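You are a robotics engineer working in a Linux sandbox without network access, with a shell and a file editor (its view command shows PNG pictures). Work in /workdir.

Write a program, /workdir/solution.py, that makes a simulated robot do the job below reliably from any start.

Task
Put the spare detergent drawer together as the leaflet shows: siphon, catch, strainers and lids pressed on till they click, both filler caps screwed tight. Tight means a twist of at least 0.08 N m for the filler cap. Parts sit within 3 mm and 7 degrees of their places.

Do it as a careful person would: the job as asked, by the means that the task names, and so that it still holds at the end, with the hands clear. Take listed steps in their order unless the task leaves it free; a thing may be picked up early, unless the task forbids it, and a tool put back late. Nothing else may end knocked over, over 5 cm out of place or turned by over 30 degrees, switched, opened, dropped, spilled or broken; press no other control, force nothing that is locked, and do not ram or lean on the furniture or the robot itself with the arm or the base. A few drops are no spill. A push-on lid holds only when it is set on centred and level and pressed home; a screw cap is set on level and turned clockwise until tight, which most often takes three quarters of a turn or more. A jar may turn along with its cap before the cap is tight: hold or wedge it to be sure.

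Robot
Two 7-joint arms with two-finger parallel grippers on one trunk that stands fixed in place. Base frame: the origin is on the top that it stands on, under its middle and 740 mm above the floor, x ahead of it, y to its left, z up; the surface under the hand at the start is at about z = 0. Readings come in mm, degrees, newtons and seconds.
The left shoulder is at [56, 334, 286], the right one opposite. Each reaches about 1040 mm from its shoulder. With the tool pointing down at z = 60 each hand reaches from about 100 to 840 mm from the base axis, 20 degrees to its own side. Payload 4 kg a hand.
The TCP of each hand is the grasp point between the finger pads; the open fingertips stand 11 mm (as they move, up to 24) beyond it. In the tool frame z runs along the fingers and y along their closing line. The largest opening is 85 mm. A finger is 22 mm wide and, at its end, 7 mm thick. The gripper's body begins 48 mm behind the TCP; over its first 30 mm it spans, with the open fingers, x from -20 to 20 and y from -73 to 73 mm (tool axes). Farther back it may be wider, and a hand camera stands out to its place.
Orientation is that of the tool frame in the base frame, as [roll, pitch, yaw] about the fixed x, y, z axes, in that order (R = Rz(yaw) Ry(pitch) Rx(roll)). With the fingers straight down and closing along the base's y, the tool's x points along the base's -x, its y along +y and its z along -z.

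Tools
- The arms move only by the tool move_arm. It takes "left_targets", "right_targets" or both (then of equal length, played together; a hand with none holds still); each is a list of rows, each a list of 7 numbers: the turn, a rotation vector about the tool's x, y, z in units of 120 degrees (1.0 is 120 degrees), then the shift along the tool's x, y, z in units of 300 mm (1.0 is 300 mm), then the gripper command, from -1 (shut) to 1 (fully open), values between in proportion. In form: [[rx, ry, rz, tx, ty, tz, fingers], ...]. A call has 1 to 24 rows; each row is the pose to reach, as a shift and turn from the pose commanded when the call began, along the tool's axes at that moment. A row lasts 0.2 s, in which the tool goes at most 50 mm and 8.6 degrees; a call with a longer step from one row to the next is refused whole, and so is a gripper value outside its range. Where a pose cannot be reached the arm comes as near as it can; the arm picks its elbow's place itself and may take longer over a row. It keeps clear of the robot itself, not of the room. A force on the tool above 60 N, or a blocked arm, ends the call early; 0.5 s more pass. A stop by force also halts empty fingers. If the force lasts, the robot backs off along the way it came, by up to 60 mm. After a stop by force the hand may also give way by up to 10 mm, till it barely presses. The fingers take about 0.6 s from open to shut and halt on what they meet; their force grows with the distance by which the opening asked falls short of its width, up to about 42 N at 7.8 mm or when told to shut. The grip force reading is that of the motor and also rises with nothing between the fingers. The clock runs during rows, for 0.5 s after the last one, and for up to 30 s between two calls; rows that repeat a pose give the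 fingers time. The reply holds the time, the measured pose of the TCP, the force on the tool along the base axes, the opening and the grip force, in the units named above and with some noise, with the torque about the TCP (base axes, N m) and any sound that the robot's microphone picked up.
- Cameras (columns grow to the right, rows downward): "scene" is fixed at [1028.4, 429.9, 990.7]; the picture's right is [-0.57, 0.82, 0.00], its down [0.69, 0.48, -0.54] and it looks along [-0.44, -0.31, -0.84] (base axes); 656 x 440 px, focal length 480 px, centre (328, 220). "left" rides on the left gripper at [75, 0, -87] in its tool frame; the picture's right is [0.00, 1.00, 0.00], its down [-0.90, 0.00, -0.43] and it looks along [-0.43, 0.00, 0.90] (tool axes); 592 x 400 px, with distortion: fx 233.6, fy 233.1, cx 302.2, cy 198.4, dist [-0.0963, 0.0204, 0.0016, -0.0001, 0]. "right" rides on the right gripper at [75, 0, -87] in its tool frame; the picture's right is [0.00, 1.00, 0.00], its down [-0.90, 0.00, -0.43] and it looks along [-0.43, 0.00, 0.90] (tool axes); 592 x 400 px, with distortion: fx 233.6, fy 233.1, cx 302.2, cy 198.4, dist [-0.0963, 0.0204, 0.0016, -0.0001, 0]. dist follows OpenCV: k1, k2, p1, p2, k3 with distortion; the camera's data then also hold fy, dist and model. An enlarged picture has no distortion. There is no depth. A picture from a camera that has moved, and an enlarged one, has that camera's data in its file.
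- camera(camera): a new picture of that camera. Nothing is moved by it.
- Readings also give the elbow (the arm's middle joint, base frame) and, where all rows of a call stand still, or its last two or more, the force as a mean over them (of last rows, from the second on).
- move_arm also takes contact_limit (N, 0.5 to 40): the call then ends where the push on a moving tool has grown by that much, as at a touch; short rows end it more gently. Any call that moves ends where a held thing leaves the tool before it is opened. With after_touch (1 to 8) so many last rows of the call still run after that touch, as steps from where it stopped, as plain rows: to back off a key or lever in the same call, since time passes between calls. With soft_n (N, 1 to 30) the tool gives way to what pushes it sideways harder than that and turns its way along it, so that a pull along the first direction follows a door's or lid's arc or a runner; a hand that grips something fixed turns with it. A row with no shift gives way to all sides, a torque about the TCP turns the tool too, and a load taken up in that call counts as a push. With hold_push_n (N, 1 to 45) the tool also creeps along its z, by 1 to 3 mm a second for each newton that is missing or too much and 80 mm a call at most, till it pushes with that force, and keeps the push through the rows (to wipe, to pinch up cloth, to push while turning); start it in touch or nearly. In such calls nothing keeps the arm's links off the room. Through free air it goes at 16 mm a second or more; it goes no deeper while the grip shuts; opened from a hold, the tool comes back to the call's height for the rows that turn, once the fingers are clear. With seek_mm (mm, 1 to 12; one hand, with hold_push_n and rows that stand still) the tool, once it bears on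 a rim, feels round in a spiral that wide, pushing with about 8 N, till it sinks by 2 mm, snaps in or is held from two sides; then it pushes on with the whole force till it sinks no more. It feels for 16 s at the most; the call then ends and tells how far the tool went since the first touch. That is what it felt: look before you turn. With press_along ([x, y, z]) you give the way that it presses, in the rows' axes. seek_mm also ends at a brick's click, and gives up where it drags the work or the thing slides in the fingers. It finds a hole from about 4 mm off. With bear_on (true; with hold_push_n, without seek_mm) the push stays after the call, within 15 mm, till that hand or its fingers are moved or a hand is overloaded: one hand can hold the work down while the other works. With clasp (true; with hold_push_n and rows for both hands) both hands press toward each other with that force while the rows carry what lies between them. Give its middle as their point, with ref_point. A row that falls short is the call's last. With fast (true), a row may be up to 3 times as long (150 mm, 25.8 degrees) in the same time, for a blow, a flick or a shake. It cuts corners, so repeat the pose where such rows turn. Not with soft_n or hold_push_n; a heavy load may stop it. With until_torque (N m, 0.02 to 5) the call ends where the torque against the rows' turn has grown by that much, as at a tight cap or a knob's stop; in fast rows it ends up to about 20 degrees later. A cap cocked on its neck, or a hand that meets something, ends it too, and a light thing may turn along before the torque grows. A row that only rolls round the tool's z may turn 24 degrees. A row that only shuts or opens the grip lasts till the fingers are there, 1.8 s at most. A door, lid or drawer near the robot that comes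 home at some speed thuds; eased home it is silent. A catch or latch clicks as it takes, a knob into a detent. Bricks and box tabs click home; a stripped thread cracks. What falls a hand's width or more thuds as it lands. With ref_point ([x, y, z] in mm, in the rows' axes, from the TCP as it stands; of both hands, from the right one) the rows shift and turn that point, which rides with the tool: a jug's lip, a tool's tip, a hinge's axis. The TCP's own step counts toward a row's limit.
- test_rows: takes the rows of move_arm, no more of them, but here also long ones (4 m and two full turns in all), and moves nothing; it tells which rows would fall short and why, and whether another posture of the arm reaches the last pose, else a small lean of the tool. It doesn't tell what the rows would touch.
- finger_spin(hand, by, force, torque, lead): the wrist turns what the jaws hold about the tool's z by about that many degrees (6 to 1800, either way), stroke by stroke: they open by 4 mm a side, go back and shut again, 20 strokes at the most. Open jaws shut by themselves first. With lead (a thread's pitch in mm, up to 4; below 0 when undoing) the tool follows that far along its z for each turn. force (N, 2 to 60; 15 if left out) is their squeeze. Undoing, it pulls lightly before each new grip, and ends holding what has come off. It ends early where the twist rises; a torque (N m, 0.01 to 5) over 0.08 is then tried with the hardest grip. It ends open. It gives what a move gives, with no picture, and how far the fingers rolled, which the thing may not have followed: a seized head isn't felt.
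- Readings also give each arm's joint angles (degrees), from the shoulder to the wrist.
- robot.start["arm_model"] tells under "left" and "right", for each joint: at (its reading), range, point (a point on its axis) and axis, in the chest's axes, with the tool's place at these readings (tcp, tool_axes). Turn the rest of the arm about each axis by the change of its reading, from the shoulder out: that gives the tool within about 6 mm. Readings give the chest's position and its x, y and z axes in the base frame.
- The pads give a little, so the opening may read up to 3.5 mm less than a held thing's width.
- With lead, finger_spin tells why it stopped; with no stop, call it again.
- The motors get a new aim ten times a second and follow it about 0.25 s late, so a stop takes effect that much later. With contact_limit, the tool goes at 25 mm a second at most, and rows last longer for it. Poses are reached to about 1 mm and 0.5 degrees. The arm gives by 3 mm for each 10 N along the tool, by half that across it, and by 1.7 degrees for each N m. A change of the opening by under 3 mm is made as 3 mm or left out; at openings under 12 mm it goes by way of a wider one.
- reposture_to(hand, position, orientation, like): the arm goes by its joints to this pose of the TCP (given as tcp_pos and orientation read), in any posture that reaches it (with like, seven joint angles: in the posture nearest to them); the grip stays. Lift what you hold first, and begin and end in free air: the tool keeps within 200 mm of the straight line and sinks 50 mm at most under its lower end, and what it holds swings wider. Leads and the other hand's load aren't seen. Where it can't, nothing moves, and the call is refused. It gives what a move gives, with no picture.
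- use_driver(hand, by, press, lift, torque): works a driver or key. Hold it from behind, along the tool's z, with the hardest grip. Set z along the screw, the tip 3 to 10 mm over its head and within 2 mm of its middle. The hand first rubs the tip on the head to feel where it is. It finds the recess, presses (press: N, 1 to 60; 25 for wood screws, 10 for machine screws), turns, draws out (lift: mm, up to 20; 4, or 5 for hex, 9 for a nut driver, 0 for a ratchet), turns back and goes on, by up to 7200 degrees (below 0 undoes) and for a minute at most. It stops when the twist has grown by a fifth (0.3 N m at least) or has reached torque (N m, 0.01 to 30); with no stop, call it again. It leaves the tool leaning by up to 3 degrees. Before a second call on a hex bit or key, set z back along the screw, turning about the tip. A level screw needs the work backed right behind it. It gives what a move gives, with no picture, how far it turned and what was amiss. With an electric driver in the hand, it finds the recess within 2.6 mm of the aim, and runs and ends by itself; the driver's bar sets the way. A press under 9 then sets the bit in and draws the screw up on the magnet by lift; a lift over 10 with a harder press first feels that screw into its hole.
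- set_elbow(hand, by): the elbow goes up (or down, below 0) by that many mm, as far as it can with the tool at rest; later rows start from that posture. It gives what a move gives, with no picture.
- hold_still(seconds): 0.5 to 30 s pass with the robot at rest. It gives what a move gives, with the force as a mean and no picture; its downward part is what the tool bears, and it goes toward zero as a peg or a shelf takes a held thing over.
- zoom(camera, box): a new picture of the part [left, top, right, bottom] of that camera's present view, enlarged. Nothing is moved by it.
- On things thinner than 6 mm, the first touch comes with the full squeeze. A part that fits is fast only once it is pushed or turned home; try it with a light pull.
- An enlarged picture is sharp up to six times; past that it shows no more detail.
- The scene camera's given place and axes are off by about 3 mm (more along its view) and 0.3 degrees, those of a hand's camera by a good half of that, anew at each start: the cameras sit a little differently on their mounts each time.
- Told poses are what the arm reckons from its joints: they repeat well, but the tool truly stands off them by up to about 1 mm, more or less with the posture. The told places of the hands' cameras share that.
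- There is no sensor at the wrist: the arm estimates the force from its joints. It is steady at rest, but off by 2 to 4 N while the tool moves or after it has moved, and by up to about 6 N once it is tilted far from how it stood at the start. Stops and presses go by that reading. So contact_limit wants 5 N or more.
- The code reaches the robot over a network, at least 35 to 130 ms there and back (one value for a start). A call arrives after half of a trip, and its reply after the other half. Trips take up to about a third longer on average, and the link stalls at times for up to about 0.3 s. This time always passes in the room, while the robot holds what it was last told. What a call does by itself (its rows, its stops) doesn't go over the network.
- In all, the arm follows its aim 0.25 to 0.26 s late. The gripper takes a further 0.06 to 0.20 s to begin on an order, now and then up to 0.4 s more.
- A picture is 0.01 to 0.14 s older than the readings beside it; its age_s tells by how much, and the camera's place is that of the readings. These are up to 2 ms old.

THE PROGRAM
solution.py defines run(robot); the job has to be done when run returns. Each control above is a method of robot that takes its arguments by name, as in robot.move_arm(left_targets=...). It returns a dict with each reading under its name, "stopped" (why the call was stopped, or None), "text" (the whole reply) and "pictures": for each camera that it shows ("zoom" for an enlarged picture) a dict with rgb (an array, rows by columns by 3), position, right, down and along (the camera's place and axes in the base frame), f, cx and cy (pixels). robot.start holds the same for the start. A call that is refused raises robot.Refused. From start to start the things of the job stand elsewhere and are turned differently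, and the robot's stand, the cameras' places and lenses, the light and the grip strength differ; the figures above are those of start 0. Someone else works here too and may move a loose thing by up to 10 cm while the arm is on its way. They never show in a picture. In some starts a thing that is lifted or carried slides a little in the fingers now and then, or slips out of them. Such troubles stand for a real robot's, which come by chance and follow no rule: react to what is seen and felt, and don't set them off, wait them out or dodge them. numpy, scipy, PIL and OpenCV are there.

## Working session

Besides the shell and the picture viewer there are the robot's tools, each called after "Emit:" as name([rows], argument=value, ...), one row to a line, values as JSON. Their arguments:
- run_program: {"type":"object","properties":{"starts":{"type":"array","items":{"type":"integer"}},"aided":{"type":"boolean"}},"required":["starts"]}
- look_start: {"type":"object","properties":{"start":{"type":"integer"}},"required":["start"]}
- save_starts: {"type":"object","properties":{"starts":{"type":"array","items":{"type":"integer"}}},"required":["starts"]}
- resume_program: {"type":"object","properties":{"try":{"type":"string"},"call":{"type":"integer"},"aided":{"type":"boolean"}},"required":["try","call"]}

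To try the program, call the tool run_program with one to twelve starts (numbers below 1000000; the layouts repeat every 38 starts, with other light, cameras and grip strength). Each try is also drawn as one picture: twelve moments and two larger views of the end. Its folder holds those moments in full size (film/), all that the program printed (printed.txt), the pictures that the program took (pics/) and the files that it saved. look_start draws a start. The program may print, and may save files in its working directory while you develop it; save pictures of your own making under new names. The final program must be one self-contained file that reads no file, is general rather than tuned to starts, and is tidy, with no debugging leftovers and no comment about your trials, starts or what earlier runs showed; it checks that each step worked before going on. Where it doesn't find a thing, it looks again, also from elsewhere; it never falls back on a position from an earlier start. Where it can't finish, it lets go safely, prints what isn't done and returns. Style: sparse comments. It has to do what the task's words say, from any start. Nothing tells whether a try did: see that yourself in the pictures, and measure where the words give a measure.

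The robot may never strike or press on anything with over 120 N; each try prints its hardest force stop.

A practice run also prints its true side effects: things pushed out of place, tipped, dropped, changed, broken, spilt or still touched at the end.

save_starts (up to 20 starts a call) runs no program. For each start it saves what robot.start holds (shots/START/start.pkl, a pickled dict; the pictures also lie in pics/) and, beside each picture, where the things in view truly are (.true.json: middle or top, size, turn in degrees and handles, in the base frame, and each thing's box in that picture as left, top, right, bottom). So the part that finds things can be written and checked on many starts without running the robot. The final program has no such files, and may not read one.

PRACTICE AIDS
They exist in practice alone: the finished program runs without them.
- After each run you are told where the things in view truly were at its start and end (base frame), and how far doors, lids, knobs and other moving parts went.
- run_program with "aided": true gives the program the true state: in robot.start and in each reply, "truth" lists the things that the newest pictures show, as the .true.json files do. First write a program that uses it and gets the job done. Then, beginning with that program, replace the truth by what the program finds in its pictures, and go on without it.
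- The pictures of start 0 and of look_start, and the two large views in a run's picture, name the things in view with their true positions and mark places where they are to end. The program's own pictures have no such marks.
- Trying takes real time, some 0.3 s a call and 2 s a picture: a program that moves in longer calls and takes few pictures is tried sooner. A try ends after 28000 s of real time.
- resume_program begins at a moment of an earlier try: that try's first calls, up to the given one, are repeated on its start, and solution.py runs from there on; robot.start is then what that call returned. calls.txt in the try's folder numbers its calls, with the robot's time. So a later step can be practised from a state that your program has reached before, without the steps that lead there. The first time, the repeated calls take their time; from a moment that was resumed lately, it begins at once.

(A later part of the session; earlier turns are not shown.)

```bash
cd /workdir && ls runs/045_start456/pics/*.png | tail -14 | xargs python3 mont.py /tmp/m.png 4 0.6; cat dev/off.py; cat runs/045_start456/pics/658_zoom.json
```

```text
# offline restore of a saved state: job=state('runs/013_start22/state0070.pkl')
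exec(open('/workdir/dev/lib.py').read())
import base64
os.makedirs('/tmp/w',exist_ok=True); os.chdir('/tmp/w'); exec(open('/workdir/dev/spy.py').read()); os.chdir('/workdir')
def dump(job): pass
def log(*a): print(*a)
class FakeRobot:
    class Refused(Exception): pass
def state(path): return restore(FakeRobot(),base64.b64encode(open(path,'rb').read()))
import functools
@functools.cache
def picmap(r):
    calls=[int(l.split()[0]) for l in open(r+'/calls.txt') if 'zoom' in l]
    fs=sorted(glob.glob(r+'/pics/*_zoom.json'),key=lambda f:int(f.split('/')[-1].split('_')[0]))
    return dict(zip(calls[::-1],fs[::-1]))
def pic(r,n):
    f=picmap(r)[n]; d=json.load(open(f)); d['rgb']=cv2.imread(f[:-4]+'png')[:,:,::-1]; return d
{"position": [549.3, 215.6, 209.7], "right": [0.9937, 0.112, 0.0017], "down": [0.1003, -0.8961, 0.4323], "along": [0.05, -0.4295, -0.9017], "f": 909.1, "cx": -580.4, "cy": -156.3, "age_s": 0.049}
```

View /tmp/m.png

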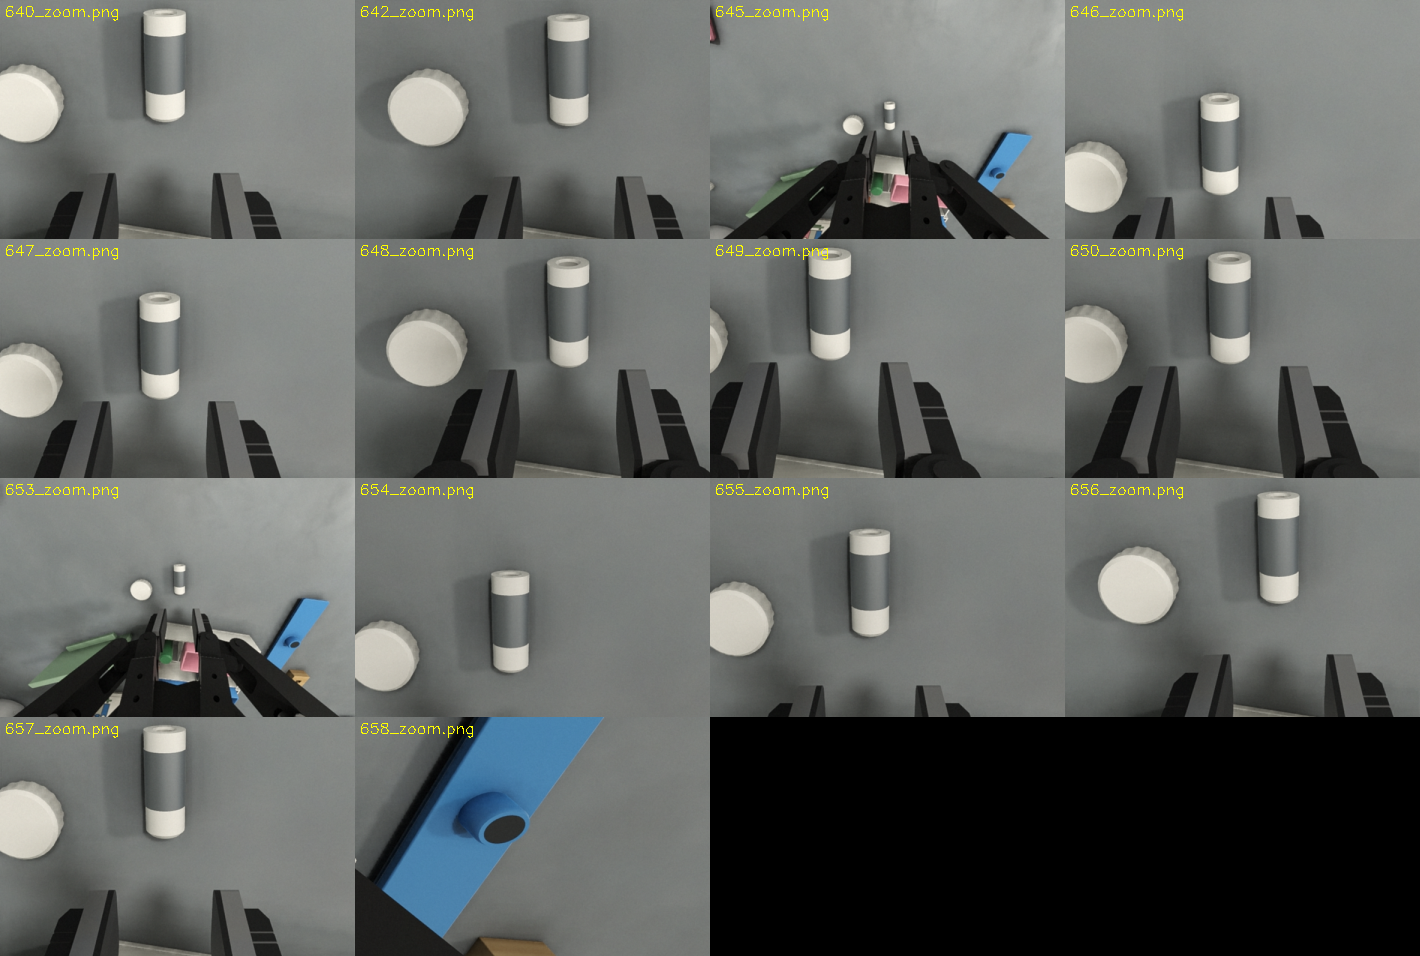

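View /workdir/runs/045_start457/film.png

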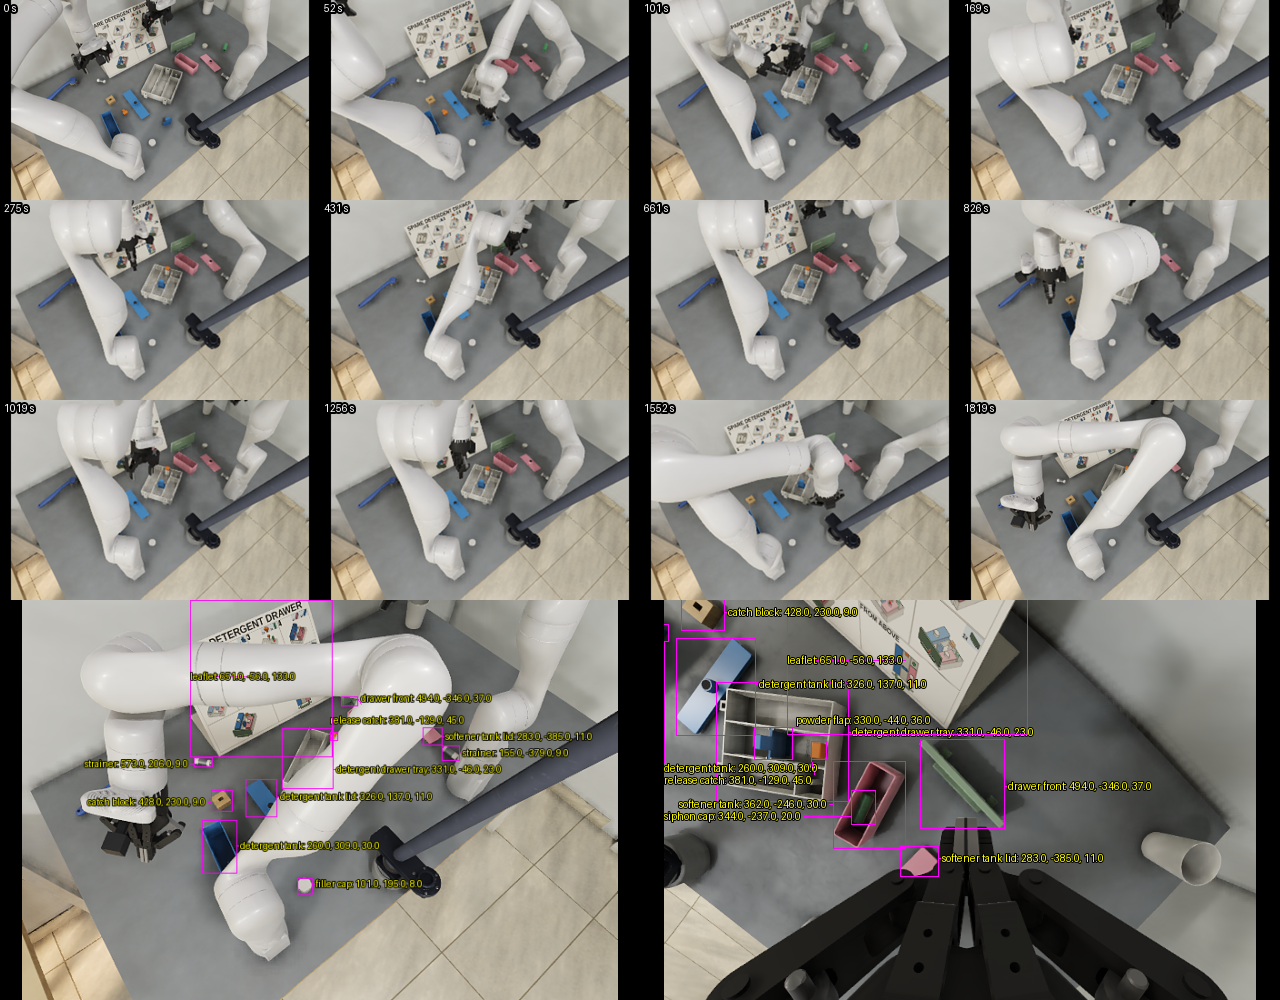

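View /workdir/runs/045_start475/film.png

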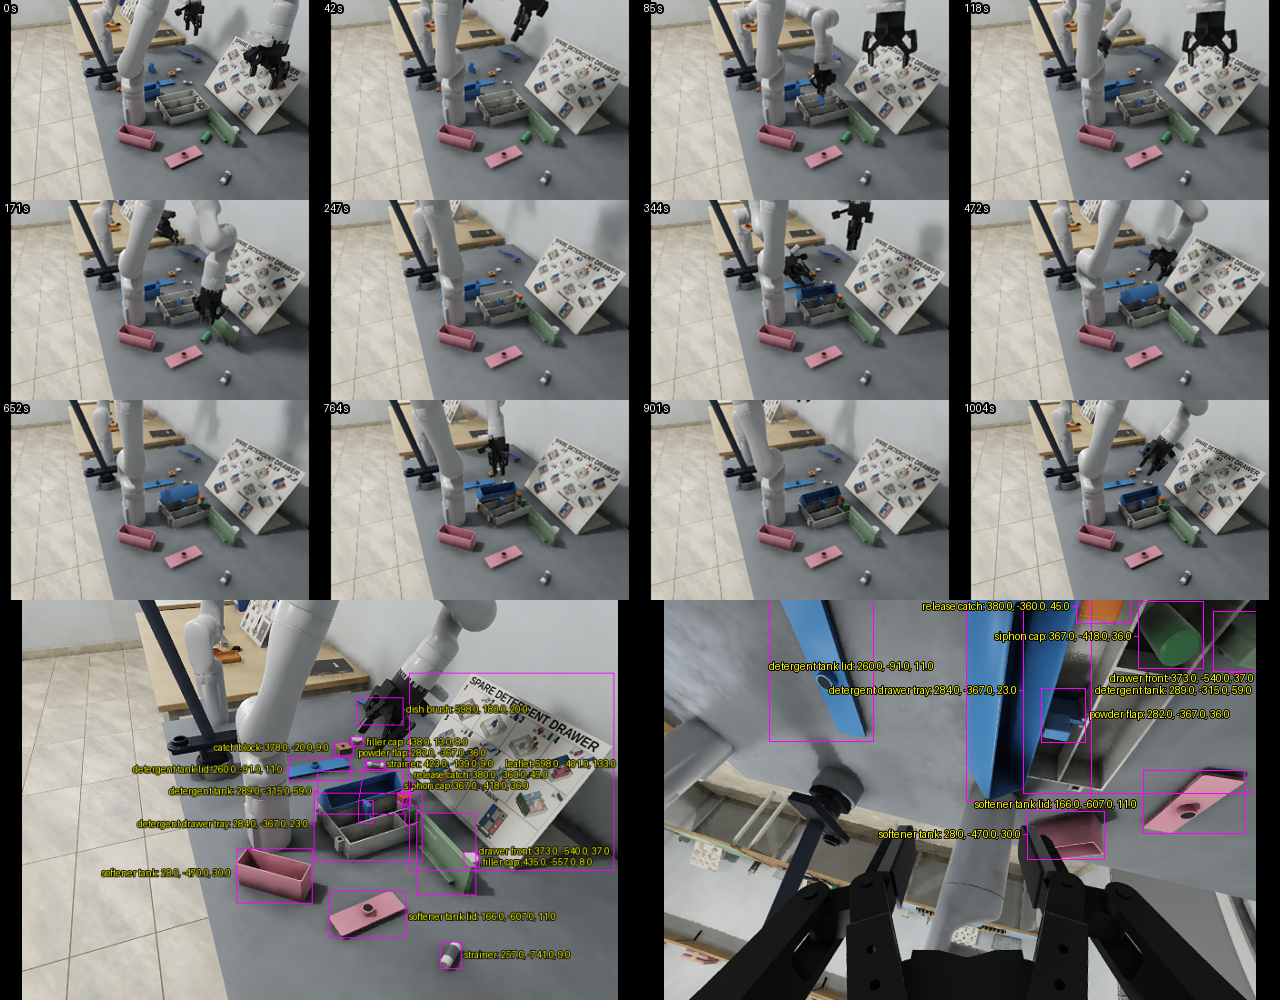

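```bash
cd /workdir && cat dev/e15.py dev/e16.py dev/e5.py; echo ------; cat dev/lib.py; echo -----; cat dev/rescan.py; ls dev
```

```text
# stress: every part is let fall once, a little way from where it was lifted
_rng=np.random.default_rng(); _DROPPED=set(); _FAR=(0,130)
_swing=Hand.swing
def swing(self,goal,*a):
    p=self.load
    if p and p not in _DROPPED:
        _DROPPED.add(p); d=(self.arm.forward(goal)[2][0,:3,3]-self.T[:3,3]); d[2]=max(d[2],0); by=min(max(_rng.uniform(-30,_FAR[1]),1),np.linalg.norm(d))
        rows=self.rows(shifted(self.aim,unit(d)*(by+40)),25,2); k=max(len(rows)-5,0)
        for r in rows[k:]: r[6]=min((self.opening+8)/42.5-1,1)
        log('DROP',p.name,'from',p.middle,'by',round(by))
        self.call('move_arm',**{self.name+'_targets':rows}); self.feel(self.T)
        raise Trouble('still held')
    return _swing(self,goal,*a)
Hand.swing=swing
_sg=Spy.__getattr__; _ALL={}
def sg(self,name):
    f=_sg(self,name)
    def g(**k):
        r=f(**k)
        if r.get('truth') and name=='zoom': _ALL[_CALLS[0]]=r['truth']
        return r
    return g
Spy.__getattr__=sg
def truth_near(p,at):
    key=p.name.split(' of ')[0].replace(' lid',' tank lid')
    for n in sorted(_ALL)[::-1][:30]:
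        c=[t for t in _ALL[n] if t['name']==key and np.linalg.norm(np.array(t['centre'])-at)<(400 if ' of ' not in p.name else 120)]
        if c: return min(c,key=lambda t:np.linalg.norm(np.array(t['centre'])-at))
_take=Job.take
def take(self,p,leg):
    if p.tumbled:
        t=truth_near(p,p.middle); log('  LIES',p.name[:12],p.middle,'tilt %.0f'%np.degrees(np.arccos(np.clip(p.T[2,2],-1,1))),'TRUE',t and (t['centre'],t['tilt'],t['foot_top_z']))
    return _take(self,p,leg)
Job.take=take
def run(robot):
    job=Job(robot); res=''
    try:
        job.survey()
        for p in job.parts:
            if p.parent is not job.tray and not p.parent.fast: res+='-'; continue
            try: job.bring(p); res+='+'
            except Trouble as e:
                t=truth_near(p,p.middle if p.known else p.last_seen); res+='F'
                log('FAIL',p.name,e,'TRUE',t and (t['centre'],t['tilt'],t['foot_top_z'])); job.withdraw()
    except Exception: log(traceback.format_exc()[-900:]); print('CRASH')
    pickle.dump(_ALL,open('truth.pkl','wb')); log('cpu',time.process_time()); print(res)
def run(robot):
    job=restore(robot,STATE)
    try:
        p=[p for p in job.parts if p.tumbled and not p.fast][-1]; job.bring(p); print('OK',p.name)
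    except Exception: log(traceback.format_exc()[-700:]); print('FAIL')
def run(robot):
    job=restore(robot,STATE)
    try:
        for p in job.parts: job.bring(p)
    except Exception: log(traceback.format_exc()[-500:])
------
import glob,json,pickle,sys,time,os
os.chdir('/workdir'); sys.path.insert(0,'/workdir')
SRC=''.join(open(f).read() for f in sorted(glob.glob(os.environ.get('SRC','src')+'/*.py')))
open('/tmp/all.py','w').write(SRC); exec(compile(SRC,'/tmp/all.py','exec'))
exec(open('dev/truth.py').read())
from ortho import load
from mont import mont
from lay import things as truth_of
np.set_printoptions(precision=2,suppress=True,linewidth=170)
def draw(view,items,sc=1,gam=.7,others=()):
    im=(255*(np.clip(view.rgb,0,255)/255)**gam).astype(np.uint8)[:,:,::-1].copy()
    im=cv2.resize(im,None,fx=sc,fy=sc,interpolation=cv2.INTER_CUBIC)
    for shape,T in items:
        at,al,out,ln,rim=shape.edges_from(apply(inverse(T),view.eye)); at=apply(T,at)
        if not len(at): continue
        s=view.sees(at,others); px=(view.project(at[s])[0]+.5)*sc-.5
        for (u,v),r in zip(px,rim[s]): cv2.circle(im,(int(u*16),int(v*16)),12,(0,0,255) if r else (0,255,255),-1,cv2.LINE_AA,4)
    return im
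-----
exec(open('/workdir/dev/off.py').read())
fit=_fit; Sight.scan=_scan; Sight.identify=_ident
CASES=pickle.load(open('/tmp/cases.pkl','rb'))
def setup(c):
    job=state(f"{c['run']}/state{c['state']:04d}.pkl"); hand=job.hands[c['hand']=='right']; part=[p for p in job.parts if p.name==c['part']][0]
    views=[View(pic(c['run'],n),hand.mount,balance=hand.balance) for n in c['zooms']]
    hand.T=views[0].told@inverse(CAMERA); op=hand.opening
    if c['step']!='search':
        op=int(np.min(np.unique(part.kind.grasps.widths))+8)
    for v in views: v.blockers=[(finger_shape(int(op)),hand.T)]
    def look(points=None):
        if points is None: return views[0]
        ok=[v for v in views if v.inside(v.project(points.mean(0)[None]),40).all()] or views[:1]
        return max(ok,key=lambda v:(v.inside(v.project(points),-15).sum(),-np.linalg.norm(v.project(points.mean(0))-v.size/2)/50+v.f/100))
    hand.look=look; part.tumbled=True
    key=part.name.split(' of ')[0].replace(' lid',' tank lid'); T=[t for tt in c['truth'] for t in tt if t['name']==key]
    others=[p.middle for p in job.parts if p.kind is part.kind and p is not part and p.known]
    T=[t for t in T if all(np.linalg.norm(np.array(t['centre'])-o)>9 for o in others)]
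    return job,hand,part,views,(T[0] if T else None)
def tilt_of(T): return np.degrees(np.arccos(np.clip(T[2,2],-1,1)))
def one(i):
    c=CASES[i]; job,hand,part,views,t=setup(c); t0=time.process_time()
    if t is None or c['step']=='low' or views[0].f>300: return None
    if c['step']=='search' and part.known and part.trust>0.4: part.forget()
    try: job.scan(hand,views[0],[part])
    except Exception as e: return (i,'ERR',repr(e))
    if not part.known: return (i,None,None,t['tilt'],0,time.process_time()-t0)
    tt=t['tilt']; mine=tilt_of(part.T)
    if 'lid' in part.name and 'cap' not in part.name and 'strainer' not in part.name or 'tank' in part.name and 'strainer' not in part.name: pass
    return (i,part.middle-t['centre'],mine,tt,part.trust,time.process_time()-t0)
if __name__=='__main__':
    from multiprocessing import Pool
    ids=[i for i,c in enumerate(CASES) if len(sys.argv)<3 or str(i) in sys.argv[2:] or c["part"].startswith(tuple(sys.argv[2:]))]
    with Pool(2) as P: R=[r for r in P.map(one,ids,4) if r]
    pickle.dump(R,open(sys.argv[1],'wb'))
base0.py
build.py
cases.py
e1.py
e10.py
e11.py
e12.py
e13.py
e14.py
e15.py
e16.py
e17.py
e2.py
e3.py
e4.py
e5.py
e6.py
e7.py
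e8.py
e9.py
fails.py
fake.py
fast.py
head.py
large.py
lib.py
off.py
rescan.py
rescore.py
rests.py
setup.py
shot.py
showcase.py
spy.py
sub.py
truth.py
why.py
```

```bash
cd /workdir && python3 - <<'EOF'
s=open('dev/e15.py').read()
a=s.index('_sg=Spy.__getattr__'); b=s.index('def run(robot)')
open('dev/e18.py','w').write('# normal run with the truth logged (aided); ends after the part LAST\n'+s[a:b]+'''
LAST=None; _MAXT=1e9
_rec=Job.recover
def recover(self,p):
    if _T[0]>_MAXT: raise KeyError('time')
    return _rec(self,p)
Job.recover=recover
def run(robot):
    job=Job(robot)
    try:
        job.survey()
        for p in job.parts[:LAST]: job.bring(p)
        job.withdraw(); print('OK')
    except Exception: log(traceback.format_exc()[-900:]); print('FAIL')
    pickle.dump(_ALL,open('truth.pkl','wb')); log('cpu',time.process_time())
''')
open('/tmp/x.py','w').write('LAST=7; _MAXT=600\n')
EOF
python3 dev/build.py dev/spy.py dev/e18.py /tmp/x.py
```

```text
(no output)
```

Emit:
run_program(starts=[456,457,475], aided=true)

```text
start 456: the program ran to its end; ended at 483 s after 602 calls; force stops 0; side effects: none; picture: runs/046_start456/film.png
truly, at the start (base frame, mm): detergent drawer tray middle [617.0, -39.0, 23.0], turned 86.0 degrees; powder flap middle [953.0, -120.0, 32.0], turned -59.0 degrees; drawer front middle [384.0, -24.0, 37.0], turned -155.0 degrees; detergent tank middle [531.0, 249.0, 30.0], turned -83.0 degrees; softener tank middle [374.0, 202.0, 30.0], turned 2.0 degrees; siphon cap middle [182.0, 31.0, 11.0], turned 170.0 degrees; release catch middle [776.0, 255.0, 9.0], turned 1.0 degrees; strainer middle [555.0, 150.0, 9.0], turned 96.0 degrees; detergent tank lid middle [802.0, 45.0, 11.0], turned 179.0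 degrees; filler cap middle [492.0, 125.0, 8.0], turned 151.0 degrees; strainer middle [233.0, -135.0, 9.0], turned -132.0 degrees; softener tank lid middle [238.0, 270.0, 11.0], turned -99.0 degrees; filler cap middle [126.0, -85.0, 8.0], turned -115.0 degrees; leaflet middle [477.0, -305.0, 133.0], turned 179.0 degrees
truly, at the end (base frame, mm): detergent drawer tray middle [620.0, -36.0, 23.0], turned 86.0 degrees; powder flap middle [622.0, -37.0, 36.0], turned -95.0 degrees; drawer front middle [384.0, -24.0, 37.0], turned -155.0 degrees; detergent tank middle [609.0, -91.0, 34.0], turned -94.0 degrees; softener tank middle [644.0, 19.0, 34.0], turned 85.0 degrees; siphon cap middle [545.0, 26.0, 36.0], turned 176.0 degrees; release catch middle [524.0, -29.0, 45.0], turned -95.0 degrees; strainer middle [555.0, 150.0, 9.0], turned 96.0 degrees; detergent tank lid middle [802.0, 45.0, 11.0], turned 179.0 degrees; filler cap middle [492.0, 125.0, 8.0], turned 151.0 degrees; strainer middle [609.0, -91.0, 32.0], turned 55.0 degrees; softener tank lid middle [238.0, 270.0, 11.0], turned -99.0 degrees; leaflet middle [477.0, -305.0, 133.0], turned 179.0 degrees; catch block middle [880.0, -78.0, 9.0], turned 180.0 degrees
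FAIL

start 457: the program ran to its end; ended at 526 s after 458 calls; force stops 0; side effects: none; picture: runs/046_start457/film.png
truly, at the start (base frame, mm): detergent drawer tray middle [331.0, -46.0, 23.0], turned -149.0 degrees; powder flap middle [137.0, 72.0, 32.0], turned 83.0 degrees; drawer front middle [494.0, -346.0, 37.0], turned -96.0 degrees; detergent tank middle [260.0, 309.0, 30.0], turned 81.0 degrees; softener tank middle [355.0, -248.0, 30.0], turned -80.0 degrees; siphon cap middle [314.0, -552.0, 11.0], turned -60.0 degrees; release catch middle [322.0, 210.0, 9.0], turned -87.0 degrees; strainer middle [573.0, 206.0, 9.0], turned -140.0 degrees; detergent tank lid middle [326.0, 137.0, 11.0], turned -92.0 degrees; filler cap middle [101.0, 195.0, 8.0], turned 105.0 degrees; strainer middle [155.0, -379.0, 9.0], turned 7.0 degrees; softener tank lid middle [283.0, -385.0, 11.0], turned -95.0 degrees; filler cap middle [405.0, -459.0, 8.0], turned -115.0 degrees; leaflet middle [651.0, -56.0, 133.0], turned -92.0 degrees; catch block middle [428.0, 230.0, 9.0], turned -90.0 degrees; dish brush middle [648.0, 430.0, 20.0], turned -82.0 degrees
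truly, at the end (base frame, mm): detergent drawer tray middle [329.0, -51.0, 23.0], turned -148.0 degrees; powder flap middle [328.0, -50.0, 36.0], turned 33.0 degrees; drawer front middle [494.0, -346.0, 37.0], turned -96.0 degrees; detergent tank middle [382.0, -28.0, 34.0], turned 32.0 degrees; softener tank middle [271.0, -66.0, 34.0], turned -148.0 degrees; siphon cap middle [324.0, -149.0, 36.0], turned -57.0 degrees; release catch middle [381.0, -134.0, 45.0], turned -148.0 degrees; strainer middle [382.0, -28.0, 32.0], turned 179.0 degrees; detergent tank lid middle [326.0, 137.0, 11.0], turned -92.0 degrees; filler cap middle [101.0, 195.0, 8.0], turned 105.0 degrees; strainer middle [271.0, -66.0, 32.0], turned 107.0 degrees; softener tank lid middle [283.0, -385.0, 11.0], turned -95.0 degrees; filler cap middle [405.0, -459.0, 8.0], turned -115.0 degrees; leaflet middle [651.0, -56.0, 133.0], turned -92.0 degrees; catch block middle [428.0, 230.0, 9.0], turned -90.0 degrees
OK

start 475: the program ran to its end; ended at 456 s after 377 calls; force stops 0; side effects: none; picture: runs/046_start475/film.png
truly, at the start (base frame, mm): detergent drawer tray middle [283.0, -342.0, 23.0], turned -90.0 degrees; powder flap middle [281.0, 60.0, 32.0], turned -60.0 degrees; drawer front middle [373.0, -540.0, 37.0], turned -90.0 degrees; detergent tank middle [131.0, -191.0, 30.0], turned 94.0 degrees; softener tank middle [28.0, -470.0, 30.0], turned 48.0 degrees; siphon cap middle [295.0, -551.0, 11.0], turned 32.0 degrees; release catch middle [48.0, -77.0, 9.0], turned -132.0 degrees; strainer middle [423.0, -139.0, 9.0], turned -36.0 degrees; detergent tank lid middle [260.0, -91.0, 11.0], turned 89.0 degrees; filler cap middle [438.0, 13.0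, 8.0], turned 176.0 degrees; strainer middle [257.0, -741.0, 9.0], turned 32.0 degrees; softener tank lid middle [166.0, -607.0, 11.0], turned 96.0 degrees; filler cap middle [435.0, -557.0, 8.0], turned -143.0 degrees; catch block middle [378.0, -20.0, 9.0], turned -90.0 degrees; leaflet middle [598.0, -401.0, 133.0], turned -90.0 degrees; dish brush middle [598.0, 180.0, 20.0], turned -82.0 degrees
truly, at the end (base frame, mm): detergent drawer tray middle [286.0, -338.0, 23.0], turned -90.0 degrees; powder flap middle [285.0, -337.0, 36.0], turned -90.0 degrees; drawer front middle [373.0, -540.0, 37.0], turned -90.0 degrees; detergent tank middle [295.0, -281.0, 34.0], turned 90.0 degrees; softener tank middle [269.0, -393.0, 34.0], turned 90.0 degrees; siphon cap middle [366.0, -394.0, 36.0], turned -76.0 degrees; release catch middle [383.0, -338.0, 45.0], turned 90.0 degrees; strainer middle [295.0, -281.0, 32.0], turned 75.0 degrees; detergent tank lid middle [260.0, -91.0, 11.0], turned 89.0 degrees; filler cap middle [438.0, 13.0, 8.0], turned 176.0 degrees; strainer middle [269.0, -393.0, 32.0], turned -107.0 degrees; softener tank lid middle [166.0, -607.0, 11.0], turned 96.0 degrees; filler cap middle [435.0, -557.0, 8.0], turned -143.0 degrees; leaflet middle [598.0, -401.0, 133.0], turned -90.0 degrees; catch block middle [378.0, -20.0, 9.0], turned -90.0 degrees
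OK
```

```bash
cd /workdir && ./trb 046; ./lg 046_start456 | grep -A14 "take strainer softener" | head -16; ./lg 046_start457 | grep -B3 -A8 "slipped" | head -40
```

```text
== 046_start456  482.1 cpu 120.552
 482.1 strainer softener tank does not get to its place
== 046_start457  525.9 cpu 57.6116
 489.9 strainer softener tank does not go into its place
== 046_start475  455.5 cpu 52.9824
```

```bash
cd /workdir && ./lg 046_start456 | awk '{t=$1+0} t>290 && t<335' | head -30;  ./lg 046_start457 | awk '{t=$1+0} t>425 && t<520' | head -70
```

```text
 293.7 fit69 load strainer s=0.40 n=0.95 d=[0.2 0.1 -0.9] r=[0.1 -0.2 -0.1]
 293.7 fit70 load strainer s=0.40 n=0.95 d=[0.1 0.1 -0.9] r=[0.1 -0.3 -0.1]
 293.7 fit71 load strainer s=0.33 n=0.83 d=[3.7 1.2 7.2] r=[-25.2 20.4 8.4]
 298.3 fit72 hand_over strainer s=0.55 n=0.85 d=[0.5 -1.3 0.9] r=[-0.2 0.3 0.1]
 300.5 fit73 hand_over strainer s=0.54 n=0.86 d=[-0.4 -0.5 0.1] r=[0.2 0 0 ]
 305.8 fit74 load strainer s=0.46 n=0.97 d=[-0.3 -0.1 0 ] r=[0.2 -0.2 -0.1]
 305.8 fit75 load strainer s=0.46 n=0.97 d=[-0.2 0.3 -0.3] r=[0.1 -0.2 0 ]
 305.8 fit76 load strainer s=0.46 n=0.97 d=[-0.2 0.5 -0.5] r=[0.1 -0.2 0 ]
 305.8 #278 insert strainer of the detergent tank
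 312.2 fit77 load strainer s=0.57 n=0.97 d=[-0.3 -0.1 0 ] r=[0.2 -0.2 0 ]
 312.2 fit78 load strainer s=0.57 n=0.97 d=[-0.2 0.2 -0.6] r=[0 -0.2 0.1]
 312.2 fit79 drawer s=0.82 n=2.19 d=[-0.1 -1.6 0.2] r=[-0.2 0 0 ]
 312.2 fit80 drawer detergent tank s=0.78 n=0.90 d=[0.6 0.1 0 ] r=[0 0 0]
 316.9 #285 cont=18 off [ 0.5 0.1 20.9] F [-0.8 0.4 0 ] M [0.09, -0.02, 0.05] o 18.0
 316.9 fit81 load strainer s=0.52 n=0.91 d=[-0.3 -0.1 0 ] r=[0.1 -0.2 0 ]
 316.9 fit82 load strainer s=0.53 n=0.91 d=[-0.2 0.1 -0.4] r=[-0.1 -0.1 0.1]
 316.9 fit83 drawer s=0.84 n=1.70 d=[-0.1 0.1 0.4] r=[-0.1 0 -0.1]
 316.9 fit84 drawer detergent tank s=0.85 n=0.48 d=[0.1 0.1 0 ] r=[0 0 0]
 318.5 #289 cont=18 off [-0.1 0.9 15 ] F [-0.2 0 1.5] M [0.12, 0.03, 0.13] o 18.0
 320.3 #290 cont=6 off [-0.1 0.5 8.1] F [0.2 0.7 0 ] M [0.02, 0.1, 0.0] o 18.0
 321.4 #291 cont=8 off [-0.2 0.3 2.1] F [-1.3 -0.1 4 ] M [0.0, 0.09, 0.02] o 18.0
 321.4 #291 press right
 323.3 #292 hold=12 off [-0.1 0.2 1.9] F [-3.3 -1.1 12.1] M [0.01, 0.15, 0.01] o 18.0
 325.3 #293 hold=20 off [ 0.1 0 1.7] F [-4.2 -2 20.8] M [-0.15, 0.33, -0.01] o 18.0
 327.2 #294 move_arm {'heard': 'snap'}
 327.2 #294 hold=28 off [-0.2 -0.2 0.8] F [-3.6 -3.1 27.7] M [0.16, 0.44, 0.01] o 18.0
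 328.6 #295 hold=8 off [-0.4 0 0.9] F [-1.5 -1.4 8.4] M [0.09, 0.12, 0.02] o 18.0
 331.2 fit85 drawer s=0.71 n=2.60 d=[0 0 0.4] r=[-0.1 0.1 0.1]
 331.2 fit86 drawer detergent tank s=0.78 n=0.78 d=[0.3 0.5 0 ] r=[0 0 0]
 331.2 #299 take strainer of the softener tank cost 13 left
 429.6 #361 cont=18 off [-0.5 0.1 21 ] F [ 0.2 0.3 -0.7] M [0.06, -0.12, 0.08] o 17.3
 429.6 fit103 load strainer s=0.43 n=0.83 d=[0.4 1.2 0 ] r=[-0.3 0.9 0 ]
 429.6 fit104 load strainer s=0.51 n=0.81 d=[-1.1 0.4 -3.2] r=[0 -0.2 0 ]
 429.6 fit105 load strainer s=0.51 n=0.81 d=[-1.2 0.4 -3.3] r=[0 -0.2 0 ]
 429.6 fit106 drawer s=0.67 n=2.46 d=[0.3 0.1 -0.3] r=[0 0 -0.1]
 429.6 fit107 drawer softener tank s=0.80 n=0.61 d=[-0.8 -0.5 0 ] r=[0 0 0.1]
 431.4 #365 cont=18 off [-0.7 0.5 17.3] F [0.6 1.4 4.1] M [0.02, 0.06, -0.03] o 17.3
 432.3 #366 cont=18 off [-0.6 0.6 17.2] F [ 0.9 2.6 10.3] M [0.21, -0.07, 0.0] o 17.3
 433.7 #367 cont=6 off [-0.3 -0.3 17.1] F [1.2 0 0 ] M [0.1, 0.01, -0.09] o 17.3
 436.6 #370 cont=6 off [ 0.9 0 17.2] F [0.9 0.8 0.1] M [0.05, 0.21, -0.02] o 17.3
 439.4 #373 cont=6 off [-0.1 0.7 17.2] F [ 0.5 0.1 -0.3] M [0.21, 0.16, -0.18] o 17.3
 442.4 #376 cont=6 off [-1.9 0.1 17.2] F [ 0.7 -0.2 -1.3] M [0.12, 0.1, 0.02] o 17.3
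 445.3 #379 cont=6 off [ 1.6 -0.3 17.1] F [ 1.8 -0.1 -0.2] M [-0.09, 0.2, -0.07] o 17.3
 448.3 #382 cont=6 off [-0.6 -0.2 17 ] F [1.2 0.3 0.5] M [-0.06, 0.12, -0.03] o 17.3
 451.1 #385 cont=6 off [ 0.5 0.3 17.1] F [-0.4 1.4 0.6] M [-0.07, 0.01, -0.05] o 17.3
 454.3 #388 cont=6 off [ 1.6 -1.1 16.9] F [-0.5 0 0.7] M [0.17, -0.06, -0.09] o 17.3
 457.2 #391 cont=6 off [-0.6 -2.3 17.2] F [-1.1 -0.2 0.7] M [0.15, -0.15, -0.15] o 17.3
 460.2 #394 cont=6 off [ 1.2 2.3 16.6] F [-0.2 0.1 -1.1] M [0.24, -0.08, 0.0] o 17.3
 463.3 #397 cont=6 off [-2.8 0 17.1] F [-0.2 0.9 1 ] M [0.07, 0.02, -0.17] o 17.3
 466.1 #400 cont=6 off [ 3.5 1.1 16.9] F [0.9 1.3 0.3] M [-0.1, 0.12, -0.04] o 17.3
 468.9 #403 cont=6 off [-0.7 1.3 17 ] F [-0.7 2.2 0.3] M [-0.34, 0.04, -0.2] o 17.3
 471.8 #406 cont=6 off [ 1.9 1.1 17.2] F [1.8 1.1 0.3] M [0.06, 0.13, -0.13] o 17.3
 474.8 #409 cont=6 off [ 0.2 -0.8 16.9] F [2.2 0.8 0 ] M [0.15, 0.38, 0.09] o 17.3
 477.8 #412 cont=6 off [-2.1 -1.8 17.1] F [1.9 1.5 0.9] M [0.03, 0.41, -0.09] o 17.3
 481.0 #415 cont=6 off [ 4.2 0.6 17 ] F [3.4 0.6 1 ] M [0.04, 0.31, -0.02] o 17.3
 483.9 #418 cont=6 off [ 4.9 -2.2 16.9] F [2.1 0.3 1.5] M [0.24, 0.26, 0.01] o 17.3
 486.7 #421 cont=6 off [ 3.8 -1.2 17 ] F [ 0.9 -0.1 0.4] M [0.13, 0.21, 0.02] o 17.3
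 489.9 #424 cont=6 off [-2.5 1.7 17 ] F [ 0.8 0.6 -0.4] M [-0.01, -0.09, 0.0] o 17.3
 489.9 TROUBLE the strainer of the softener tank does not go into its place
 489.9 #424 recover strainer of the softener tank
 492.9 #426 insert strainer of the softener tank
 494.0 fit108 load strainer s=0.47 n=0.89 d=[0.8 1.4 0 ] r=[0.8 -0.2 0 ]
 494.0 fit109 load strainer s=0.59 n=0.87 d=[-0.8 0.6 -2.8] r=[1.3 -2.1 0 ]
 494.0 fit110 load strainer s=0.31 n=0.78 d=[4.9 3.7 -7.5] r=[-10.2 16.5 0.1]
 494.0 fit111 drawer s=0.51 n=3.14 d=[2.1 -1.5 -0.3] r=[0 0 0.8]
 494.0 fit112 drawer s=0.72 n=3.14 d=[3.9 -4.5 -0.5] r=[0 0 1]
 494.0 fit113 drawer softener tank s=0.76 n=1.16 d=[0.5 -0.4 0 ] r=[0 0 -0.1]
 499.3 #432 cont=18 off [ 0.3 0.2 21.7] F [-0.6 0.1 1.6] M [0.24, -0.32, 0.01] o 17.3
 499.3 fit114 load strainer s=0.40 n=0.82 d=[0.8 1.5 0 ] r=[0.4 0.1 0 ]
 499.3 fit115 load strainer s=0.51 n=0.80 d=[-0.8 0.6 -2.8] r=[1.3 -2.2 0 ]
 499.3 fit116 load strainer s=0.51 n=0.80 d=[-0.9 0.5 -3 ] r=[1.3 -2.2 0 ]
 499.3 fit117 drawer s=0.71 n=2.45 d=[-1 0.4 -0.5] r=[-0.1 0 0 ]
 499.3 fit118 drawer softener tank s=0.79 n=0.61 d=[0.6 -0.6 0 ] r=[0 0 0]
 501.1 #436 cont=18 off [ 0.2 0.6 17.1] F [-1 0.6 6.1] M [0.2, 0.0, -0.15] o 17.3
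 502.0 #437 cont=18 off [ 0.1 0.6 17.1] F [-1.5 2.2 10.5] M [0.16, -0.04, -0.11] o 17.3
 503.3 #438 cont=6 off [ 0 0.3 17.1] F [-0.3 -0.3 2.4] M [0.03, -0.07, -0.04] o 17.3
 506.2 #441 cont=6 off [ 0.5 -0.8 17 ] F [-0.6 0.3 2.8] M [0.06, -0.16, -0.04] o 17.3
 509.1 #444 cont=6 off [-0.6 -0.5 17.1] F [-0.2 0.4 2 ] M [0.16, 0.11, -0.15] o 17.3
 512.6 #447 cont=6 off [ 2.8 -1.1 5.7] F [ 0.5 -1.2 4.2] M [0.39, 0.03, -0.05] o 17.3
 513.7 #448 cont=8 off [ 3 -1 5.8] F [-0.1 -1.1 3.2] M [0.29, -0.01, -0.1] o 17.3
 513.7 #448 press left
 515.6 #449 hold=12 off [ 2.9 -0.7 5.3] F [ 0 -0.2 11.5] M [0.31, -0.01, -0.04] o 17.3
 517.6 #450 hold=20 off [ 2.8 -0.5 5.1] F [-0.2 0.9 19.6] M [0.35, -0.02, -0.03] o 17.3
 519.6 #451 move_arm {'heard': 'snap'}
 519.6 #451 hold=28 off [ 1.8 -0.2 3.8] F [ 1.1 1.4 29.3] M [0.43, 0.16, 0.03] o 17.3
```

```bash
cd /workdir && ./lg 046_start456 | awk '{t=$1+0} t>331 && t<360' | head -14; cat > t33.py <<'EOF'
import glob,re,sys,numpy as np
rows=[]
for r in sorted(glob.glob('runs/0[34][0-9]_start*/log.txt')):
    if int(r[5:8])<36: continue
    cur=None
    for l in open(r):
        m=re.search(r'#\d+ (insert|take|hand_over|set_down|recover|search|withdraw) ?(.*)',l)
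        if m: cur=dict(run=r[5:-8],name=m[2].strip(),fits=[],t=l.split()[0],close=False) if m[1]=='insert' else None; continue
        if not cur: continue
        m=re.search(r'check_load .* s=(\S+) n=(\S+) d=\[(.*?)\] r=\[(.*?)\]',l)
        if m:
            if cur['close']: cur['fits']=[]; cur['close']=False
            cur['fits'].append((float(m[1]),np.array(m[3].split(),float),np.array(m[4].split(),float)))
        if 'check_drawer' in l: cur['close']=True
        m=re.search(r'(hold=8|cont=8) off \[(.*?)\]',l)
        if m and cur['fits']:
            loose=cur['name'].startswith(('powder','drawer')) or cur['name'].endswith('tank') and 'of' not in cur['name'].split() or cur['name'].startswith('filler')
            if (m[1]=='cont=8')==bool(loose): cur['off']=np.array(m[2].split(),float); rows.append(cur); cur=None
import pickle; pickle.dump(rows,open('/tmp/slide.pkl','wb'))
np.set_printoptions(precision=1,suppress=True)
kind=lambda n:'strainer' if n.startswith('strainer') else 'cap' if n.startswith('filler') else n.split()[-1] if not n.startswith('siphon') else 'siphon'
for k in sorted({kind(c['name']) for c in rows}):
    R=[c for c in rows if kind(c['name'])==k]; med=np.median([c['off'][2] for c in R])
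    print('==',k,len(R),'median',med,'sd %.2f'%np.std([c['off'][2] for c in R]))
    for c in R:
        f=c['fits']
        if len(f)<2: continue
        b=max(f[1:],key=lambda x:x[0]); g=b[0]-f[0][0]; d=b[1]-f[0][1]
        if g>0.035 and np.linalg.norm(d)>1.2 or abs(c['off'][2]-med)>1.4: print(' ',c['run'][:12].replace('start',''),'s %.2f gain %.2f'%(f[0][0],g),d,'ACC' if g>0.12 else '','| err z %.1f'%(med-c['off'][2]))
EOF
python3 t33.py
```

```text
 331.2 fit85 drawer s=0.71 n=2.60 d=[0 0 0.4] r=[-0.1 0.1 0.1]
 331.2 fit86 drawer detergent tank s=0.78 n=0.78 d=[0.3 0.5 0 ] r=[0 0 0]
 331.2 #299 take strainer of the softener tank cost 13 left
 339.5 scan left strainer of:+0.27 d=[-0.2 1.6 0 ] a=180
 339.5 #308 take strainer of the softener tank cost 13 left
 343.5 scan left strainer of:+0.38 d=[-0.1 -2.1 0 ] a=180
 343.5 #316 take strainer of the softener tank cost 13 left
 347.3 scan left strainer of:+0.29 d=[0.1 2 0 ] a=180
 347.3 #325 take strainer of the softener tank cost 13 left
 351.3 scan left strainer of:+0.39 d=[ 0 -2 -0.1] a=180
 351.3 #333 take strainer of the softener tank cost 13 left
 355.0 scan left strainer of:+0.27 d=[-0.2 1.9 0 ] a=180
 355.0 #340 take strainer of the softener tank cost 13 left
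 358.6 scan left strainer of:+0.40 d=[0 -1.8 0 ] a=180
== cap 93 median 5.6 sd 0.65
  036_123 s 0.51 gain 0.05 [ 0.1 -0.6 -1.2]  | err z -0.9
  037_162 s 0.48 gain 0.11 [ 0.2  0.9 -2. ]  | err z 2.4
  037_170 s 0.62 gain 0.01 [ 0.1  0.  -0.2]  | err z 2.9
  039_179 s 0.54 gain 0.09 [ 0.1 -0.7 -1.1]  | err z -0.7
  039_187 s 0.55 gain 0.11 [-0.2 -0.7 -1.4]  | err z -0.9
  043_390 s 0.46 gain 0.09 [-0.2 -0.6 -1.3]  | err z -0.4
  043_390 s 0.60 gain 0.07 [-0.2 -0.6 -1.1]  | err z -0.5
  043_394 s 0.50 gain 0.07 [-0.1 -0.5 -1.1]  | err z -0.3
  043_395 s 0.52 gain 0.10 [-0.2 -0.7 -1.2]  | err z 0.1
  043_396 s 0.46 gain 0.10 [-0.8 -0.2 -1.4]  | err z -0.1
  043_412 s 0.52 gain 0.10 [-0.6  0.4 -1.3]  | err z -0.2
  043_413 s 0.58 gain 0.07 [-0.7 -0.1 -1. ]  | err z -0.9
  044_403 s 0.55 gain 0.06 [ 0.  -0.7 -1. ]  | err z -0.7
  044_415 s 0.57 gain 0.09 [-0.7  0.1 -1. ]  | err z 0.1
  044_415 s 0.52 gain 0.13 [-0.9  0.1 -1.4] ACC | err z 0.8
  044_416 s 0.59 gain 0.07 [ 0.6  0.4 -1. ]  | err z -0.5
  044_446 s 0.55 gain 0.11 [ 0.9  0.  -1.6]  | err z -0.7
  044_446 s 0.53 gain 0.10 [-0.6  0.3 -1.3]  | err z 0.2
== catch 57 median 0.1 sd 0.88
  036_115 s 0.75 gain 0.11 [-1.1  2.7 -4.9]  | err z 0.4
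  036_142 s 0.73 gain 0.06 [ 0.  -0.8 -1.2]  | err z -0.2
  036_147 s 0.73 gain 0.03 [0.  0.1 0.4]  | err z 3.5
  037_157 s 0.66 gain 0.05 [-1.  -0.3 -0.6]  | err z 2.3
  037_164 s 0.58 gain 0.07 [ 1.1 -0.1 -0.5]  | err z 0.0
  039_187 s 0.84 gain 0.05 [ 0.2 -0.3 -1.4]  | err z -0.3
  043_394 s 0.71 gain 0.03 [-0.2 -1.2 -1.6]  | err z -1.6
  044_398 s 0.69 gain 0.07 [-0.4  1.3 -2.5]  | err z 0.7
  044_401 s 0.58 gain 0.09 [-0.1  0.3 -1.8]  | err z -0.2
  044_409 s 0.67 gain 0.14 [ 0.2 -1.3 -1.7] ACC | err z 0.7
  044_416 s 0.71 gain 0.11 [-0.3 -0.8 -1. ]  | err z 0.3
== flap 64 median 0.6499999999999999 sd 5.74
  036_117 s 0.60 gain 0.07 [ 0.1 -0.8 -2.9]  | err z -0.2
  036_128 s 0.70 gain 0.09 [ 0.   0.1 -3. ]  | err z 0.2
  036_142 s 0.58 gain 0.05 [-0.7  0.4 -2.7]  | err z -2.6
  036_147 s 0.74 gain 0.11 [ 0.   0.1 -1.8]  | err z -0.3
  036_148 s 0.58 gain 0.10 [ 0.   0.9 -0.5]  | err z -18.1
  036_148 s 0.58 gain 0.08 [0.  0.3 0.1]  | err z -17.5
  036_148 s 0.69 gain 0.01 [ 0.1  0.3 -0.6]  | err z 1.5
  037_168 s 0.66 gain 0.06 [ 0.  -1.5  2.3]  | err z 0.9
  037_172 s 0.66 gain 0.05 [-0.1  0.8 -1.5]  | err z -0.6
  039_181 s 0.79 gain -0.17 [ 0.4  0.4 -7.6]  | err z -11.8
  039_181 s 0.68 gain 0.03 [ 0.1 -0.6 -0.9]  | err z -4.2
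  043_386 s 0.69 gain 0.05 [ 0.  -0.9 -1.5]  | err z 0.6
  043_396 s 0.66 gain 0.05 [ 0.  -1.2 -2. ]  | err z -0.5
  043_412 s 0.74 gain 0.00 [ 0.  -0.1  0.1]  | err z 1.8
  043_413 s 0.78 gain 0.05 [ 0.   0.1 -1.5]  | err z 0.0
  044_397 s 0.69 gain 0.05 [-0.7 -0.8 -1.7]  | err z -0.5
  044_415 s 0.67 gain 0.07 [ 1.4 -0.2 -2.3]  | err z -0.8
  044_416 s 0.64 gain 0.10 [-0.6 -0.5 -1.1]  | err z -0.7
== front 55 median 0.2 sd 1.12
  036_118 s 0.63 gain 0.04 [-0.1  0.  -1.3]  | err z 0.0
  037_168 s 0.52 gain 0.04 [0.1 0.7 2.8]  | err z 0.3
  039_187 s 0.65 gain 0.07 [-1.2  0.  -4.6]  | err z -4.3
  043_396 s 0.53 gain 0.17 [-0.6 -1.2 -4.8] ACC | err z -2.2
  043_412 s 0.63 gain 0.09 [-0.3  0.  -4.2]  | err z -5.9
  043_412 s 0.73 gain -0.01 [ 0.7 -0.8 -1.1]  | err z -1.7
  044_446 s 0.68 gain 0.04 [-0.4 -0.3 -3.6]  | err z -0.4
== lid 102 median 1.2 sd 0.30
  044_407 s 0.33 gain 0.21 [0.3 3.9 1.1] ACC | err z -0.2
== siphon 61 median 0.1 sd 0.89
  036_128 s 0.62 gain 0.03 [-2.2  0.  -2.9]  | err z -2.7
  036_144 s 0.60 gain 0.08 [ 1.3 -0.4 -0.6]  | err z 0.2
  037_157 s 0.66 gain 0.00 [0.  0.1 0.1]  | err z 3.5
  037_157 s 0.67 gain 0.00 [0.  0.1 0.1]  | err z 3.6
  043_414 s 0.59 gain 0.08 [-0.9 -0.2 -1.5]  | err z -1.5
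  044_409 s 0.57 gain 0.04 [0.7 0.1 1. ]  | err z 1.0
  046_456 s 0.60 gain 0.03 [ 1.1 -0.2 -1.7]  | err z -1.6
== strainer 107 median 1.1 sd 0.86
  036_115 s 0.50 gain 0.04 [0.6 0.4 1.2]  | err z 1.4
  037_169 s 0.52 gain 0.02 [ 0.4  0.5 -1.1]  | err z -1.5
  039_181 s 0.49 gain 0.03 [-0.1  0.6  1. ]  | err z 2.9
  039_195 s 0.51 gain 0.04 [ 0.3 -0.6  1. ]  | err z 1.2
  039_196 s 0.52 gain 0.03 [-0.   0.8 -1.6]  | err z -1.7
  043_412 s 0.42 gain 0.11 [ 1. -1.  2.]  | err z 1.3
  044_400 s 0.50 gain 0.04 [-0.1  1.1 -2.1]  | err z -1.7
  044_403 s 0.48 gain 0.00 [0.  0.1 0.1]  | err z 3.0
  046_457 s 0.40 gain 0.11 [-1.6 -0.9 -2.8]  | err z -2.9
  046_475 s 0.52 gain 0.05 [ 0.  -0.4  1.3]  | err z 1.6
== tank 119 median 0.4 sd 4.19
  036_147 s 0.73 gain 0.05 [ 0.5  0.  -1.6]  | err z -0.1
  037_162 s 0.76 gain 0.10 [-0.4  0.1 -1.5]  | err z -1.2
  037_173 s 0.71 gain 0.12 [-0.2 -0.7  1.5]  | err z 0.3
  039_179 s 0.63 gain 0.12 [-0.5 -0.3 -3.4]  | err z 1.0
  039_188 s 0.67 gain 0.11 [-1.3  1.5  1.3]  | err z 1.2
  039_196 s 0.64 gain 0.11 [-4.2 -0.6  0.1]  | err z -36.8
  039_196 s 0.59 gain 0.13 [-3.3 -0.5 -3.7] ACC | err z -26.6
  039_206 s 0.70 gain 0.02 [ 0.   0.  -0.5]  | err z -5.6
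  043_392 s 0.75 gain 0.04 [-0.3  0.  -1. ]  | err z -3.3
  044_415 s 0.62 gain 0.10 [0.  2.1 0.9]  | err z 1.9
```

```bash
cd /workdir && sed -i 's/view.project(at\[s\])\[0\]/view.project(at[s])/' dev/lib.py && cat > t34.py <<'EOF'
exec(open('/workdir/dev/off.py').read())
R='runs/046_start456'
fit=_fit; Sight.scan=_scan; Sight.identify=_ident
ims=[]
for st,nxt in((308,316),(316,325)):
    job=state(f'{R}/state{st:04d}.pkl'); hand=job.hands[0]; part=job.parts[6]
    zs=[n for n in range(st+1,nxt+1) if n in picmap(R)]
    print(st,zs,part.middle,part.T[:3,2])
    for n in zs[1:3]:
        v=View(pic(R,n),hand.mount,balance=hand.balance)
        for T in(part.T,part.T@part.kind.flip):
            f=job.locate(part,[v],T,1.3)
            h=[hollowness(part.kind,t,v,[]) for t in(f.T,f.T@part.kind.flip)]
            pairs=apply(f.T,part.kind.mouth); fac=(unit(v.eye-pairs[:,1])@-f.T[:3,2]).mean()
            print(n,f.T[:3,2],'s %.2f'%f.score,'so %.2f'%stands_out(part.kind,f.T,[v],[]),np.array(h),'facing %.2f'%fac)
            ims.append(draw(v,[(part.shape,f.T)]))
cv2.imwrite('/tmp/m.png',np.vstack([np.hstack(ims[i:i+2]) for i in(0,4)]))
EOF
OPENBLAS_NUM_THREADS=1 python3 t34.py
```

```text
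308 [311, 312, 313, 314, 315, 316] [555.8 153.4   9. ] [-0.1  1.  -0. ]
312 [-0.1  1.  -0. ] s 0.44 so 0.63 [nan nan] facing -0.39
312 [ 0.1 -1.   0. ] s 0.61 so 0.62 [nan nan] facing 0.19
313 [-0.1  1.  -0. ] s 0.44 so 0.62 [nan nan] facing -0.39
313 [ 0.1 -1.   0. ] s 0.61 so 0.62 [nan nan] facing 0.19
316 [319, 320, 321, 322, 323, 324, 325] [555.7 151.4   9. ] [ 0.1 -1.  -0. ]
320 [ 0.1 -1.  -0. ] s 0.61 so 0.62 [-0. nan] facing 0.31
320 [-0.1  1.  -0. ] s 0.45 so 0.60 [nan nan] facing -0.48
321 [ 0.1 -1.  -0. ] s 0.63 so 0.63 [0.1 nan] facing 0.31
321 [-0.1  1.  -0. ] s 0.47 so 0.62 [nan nan] facing -0.48
```

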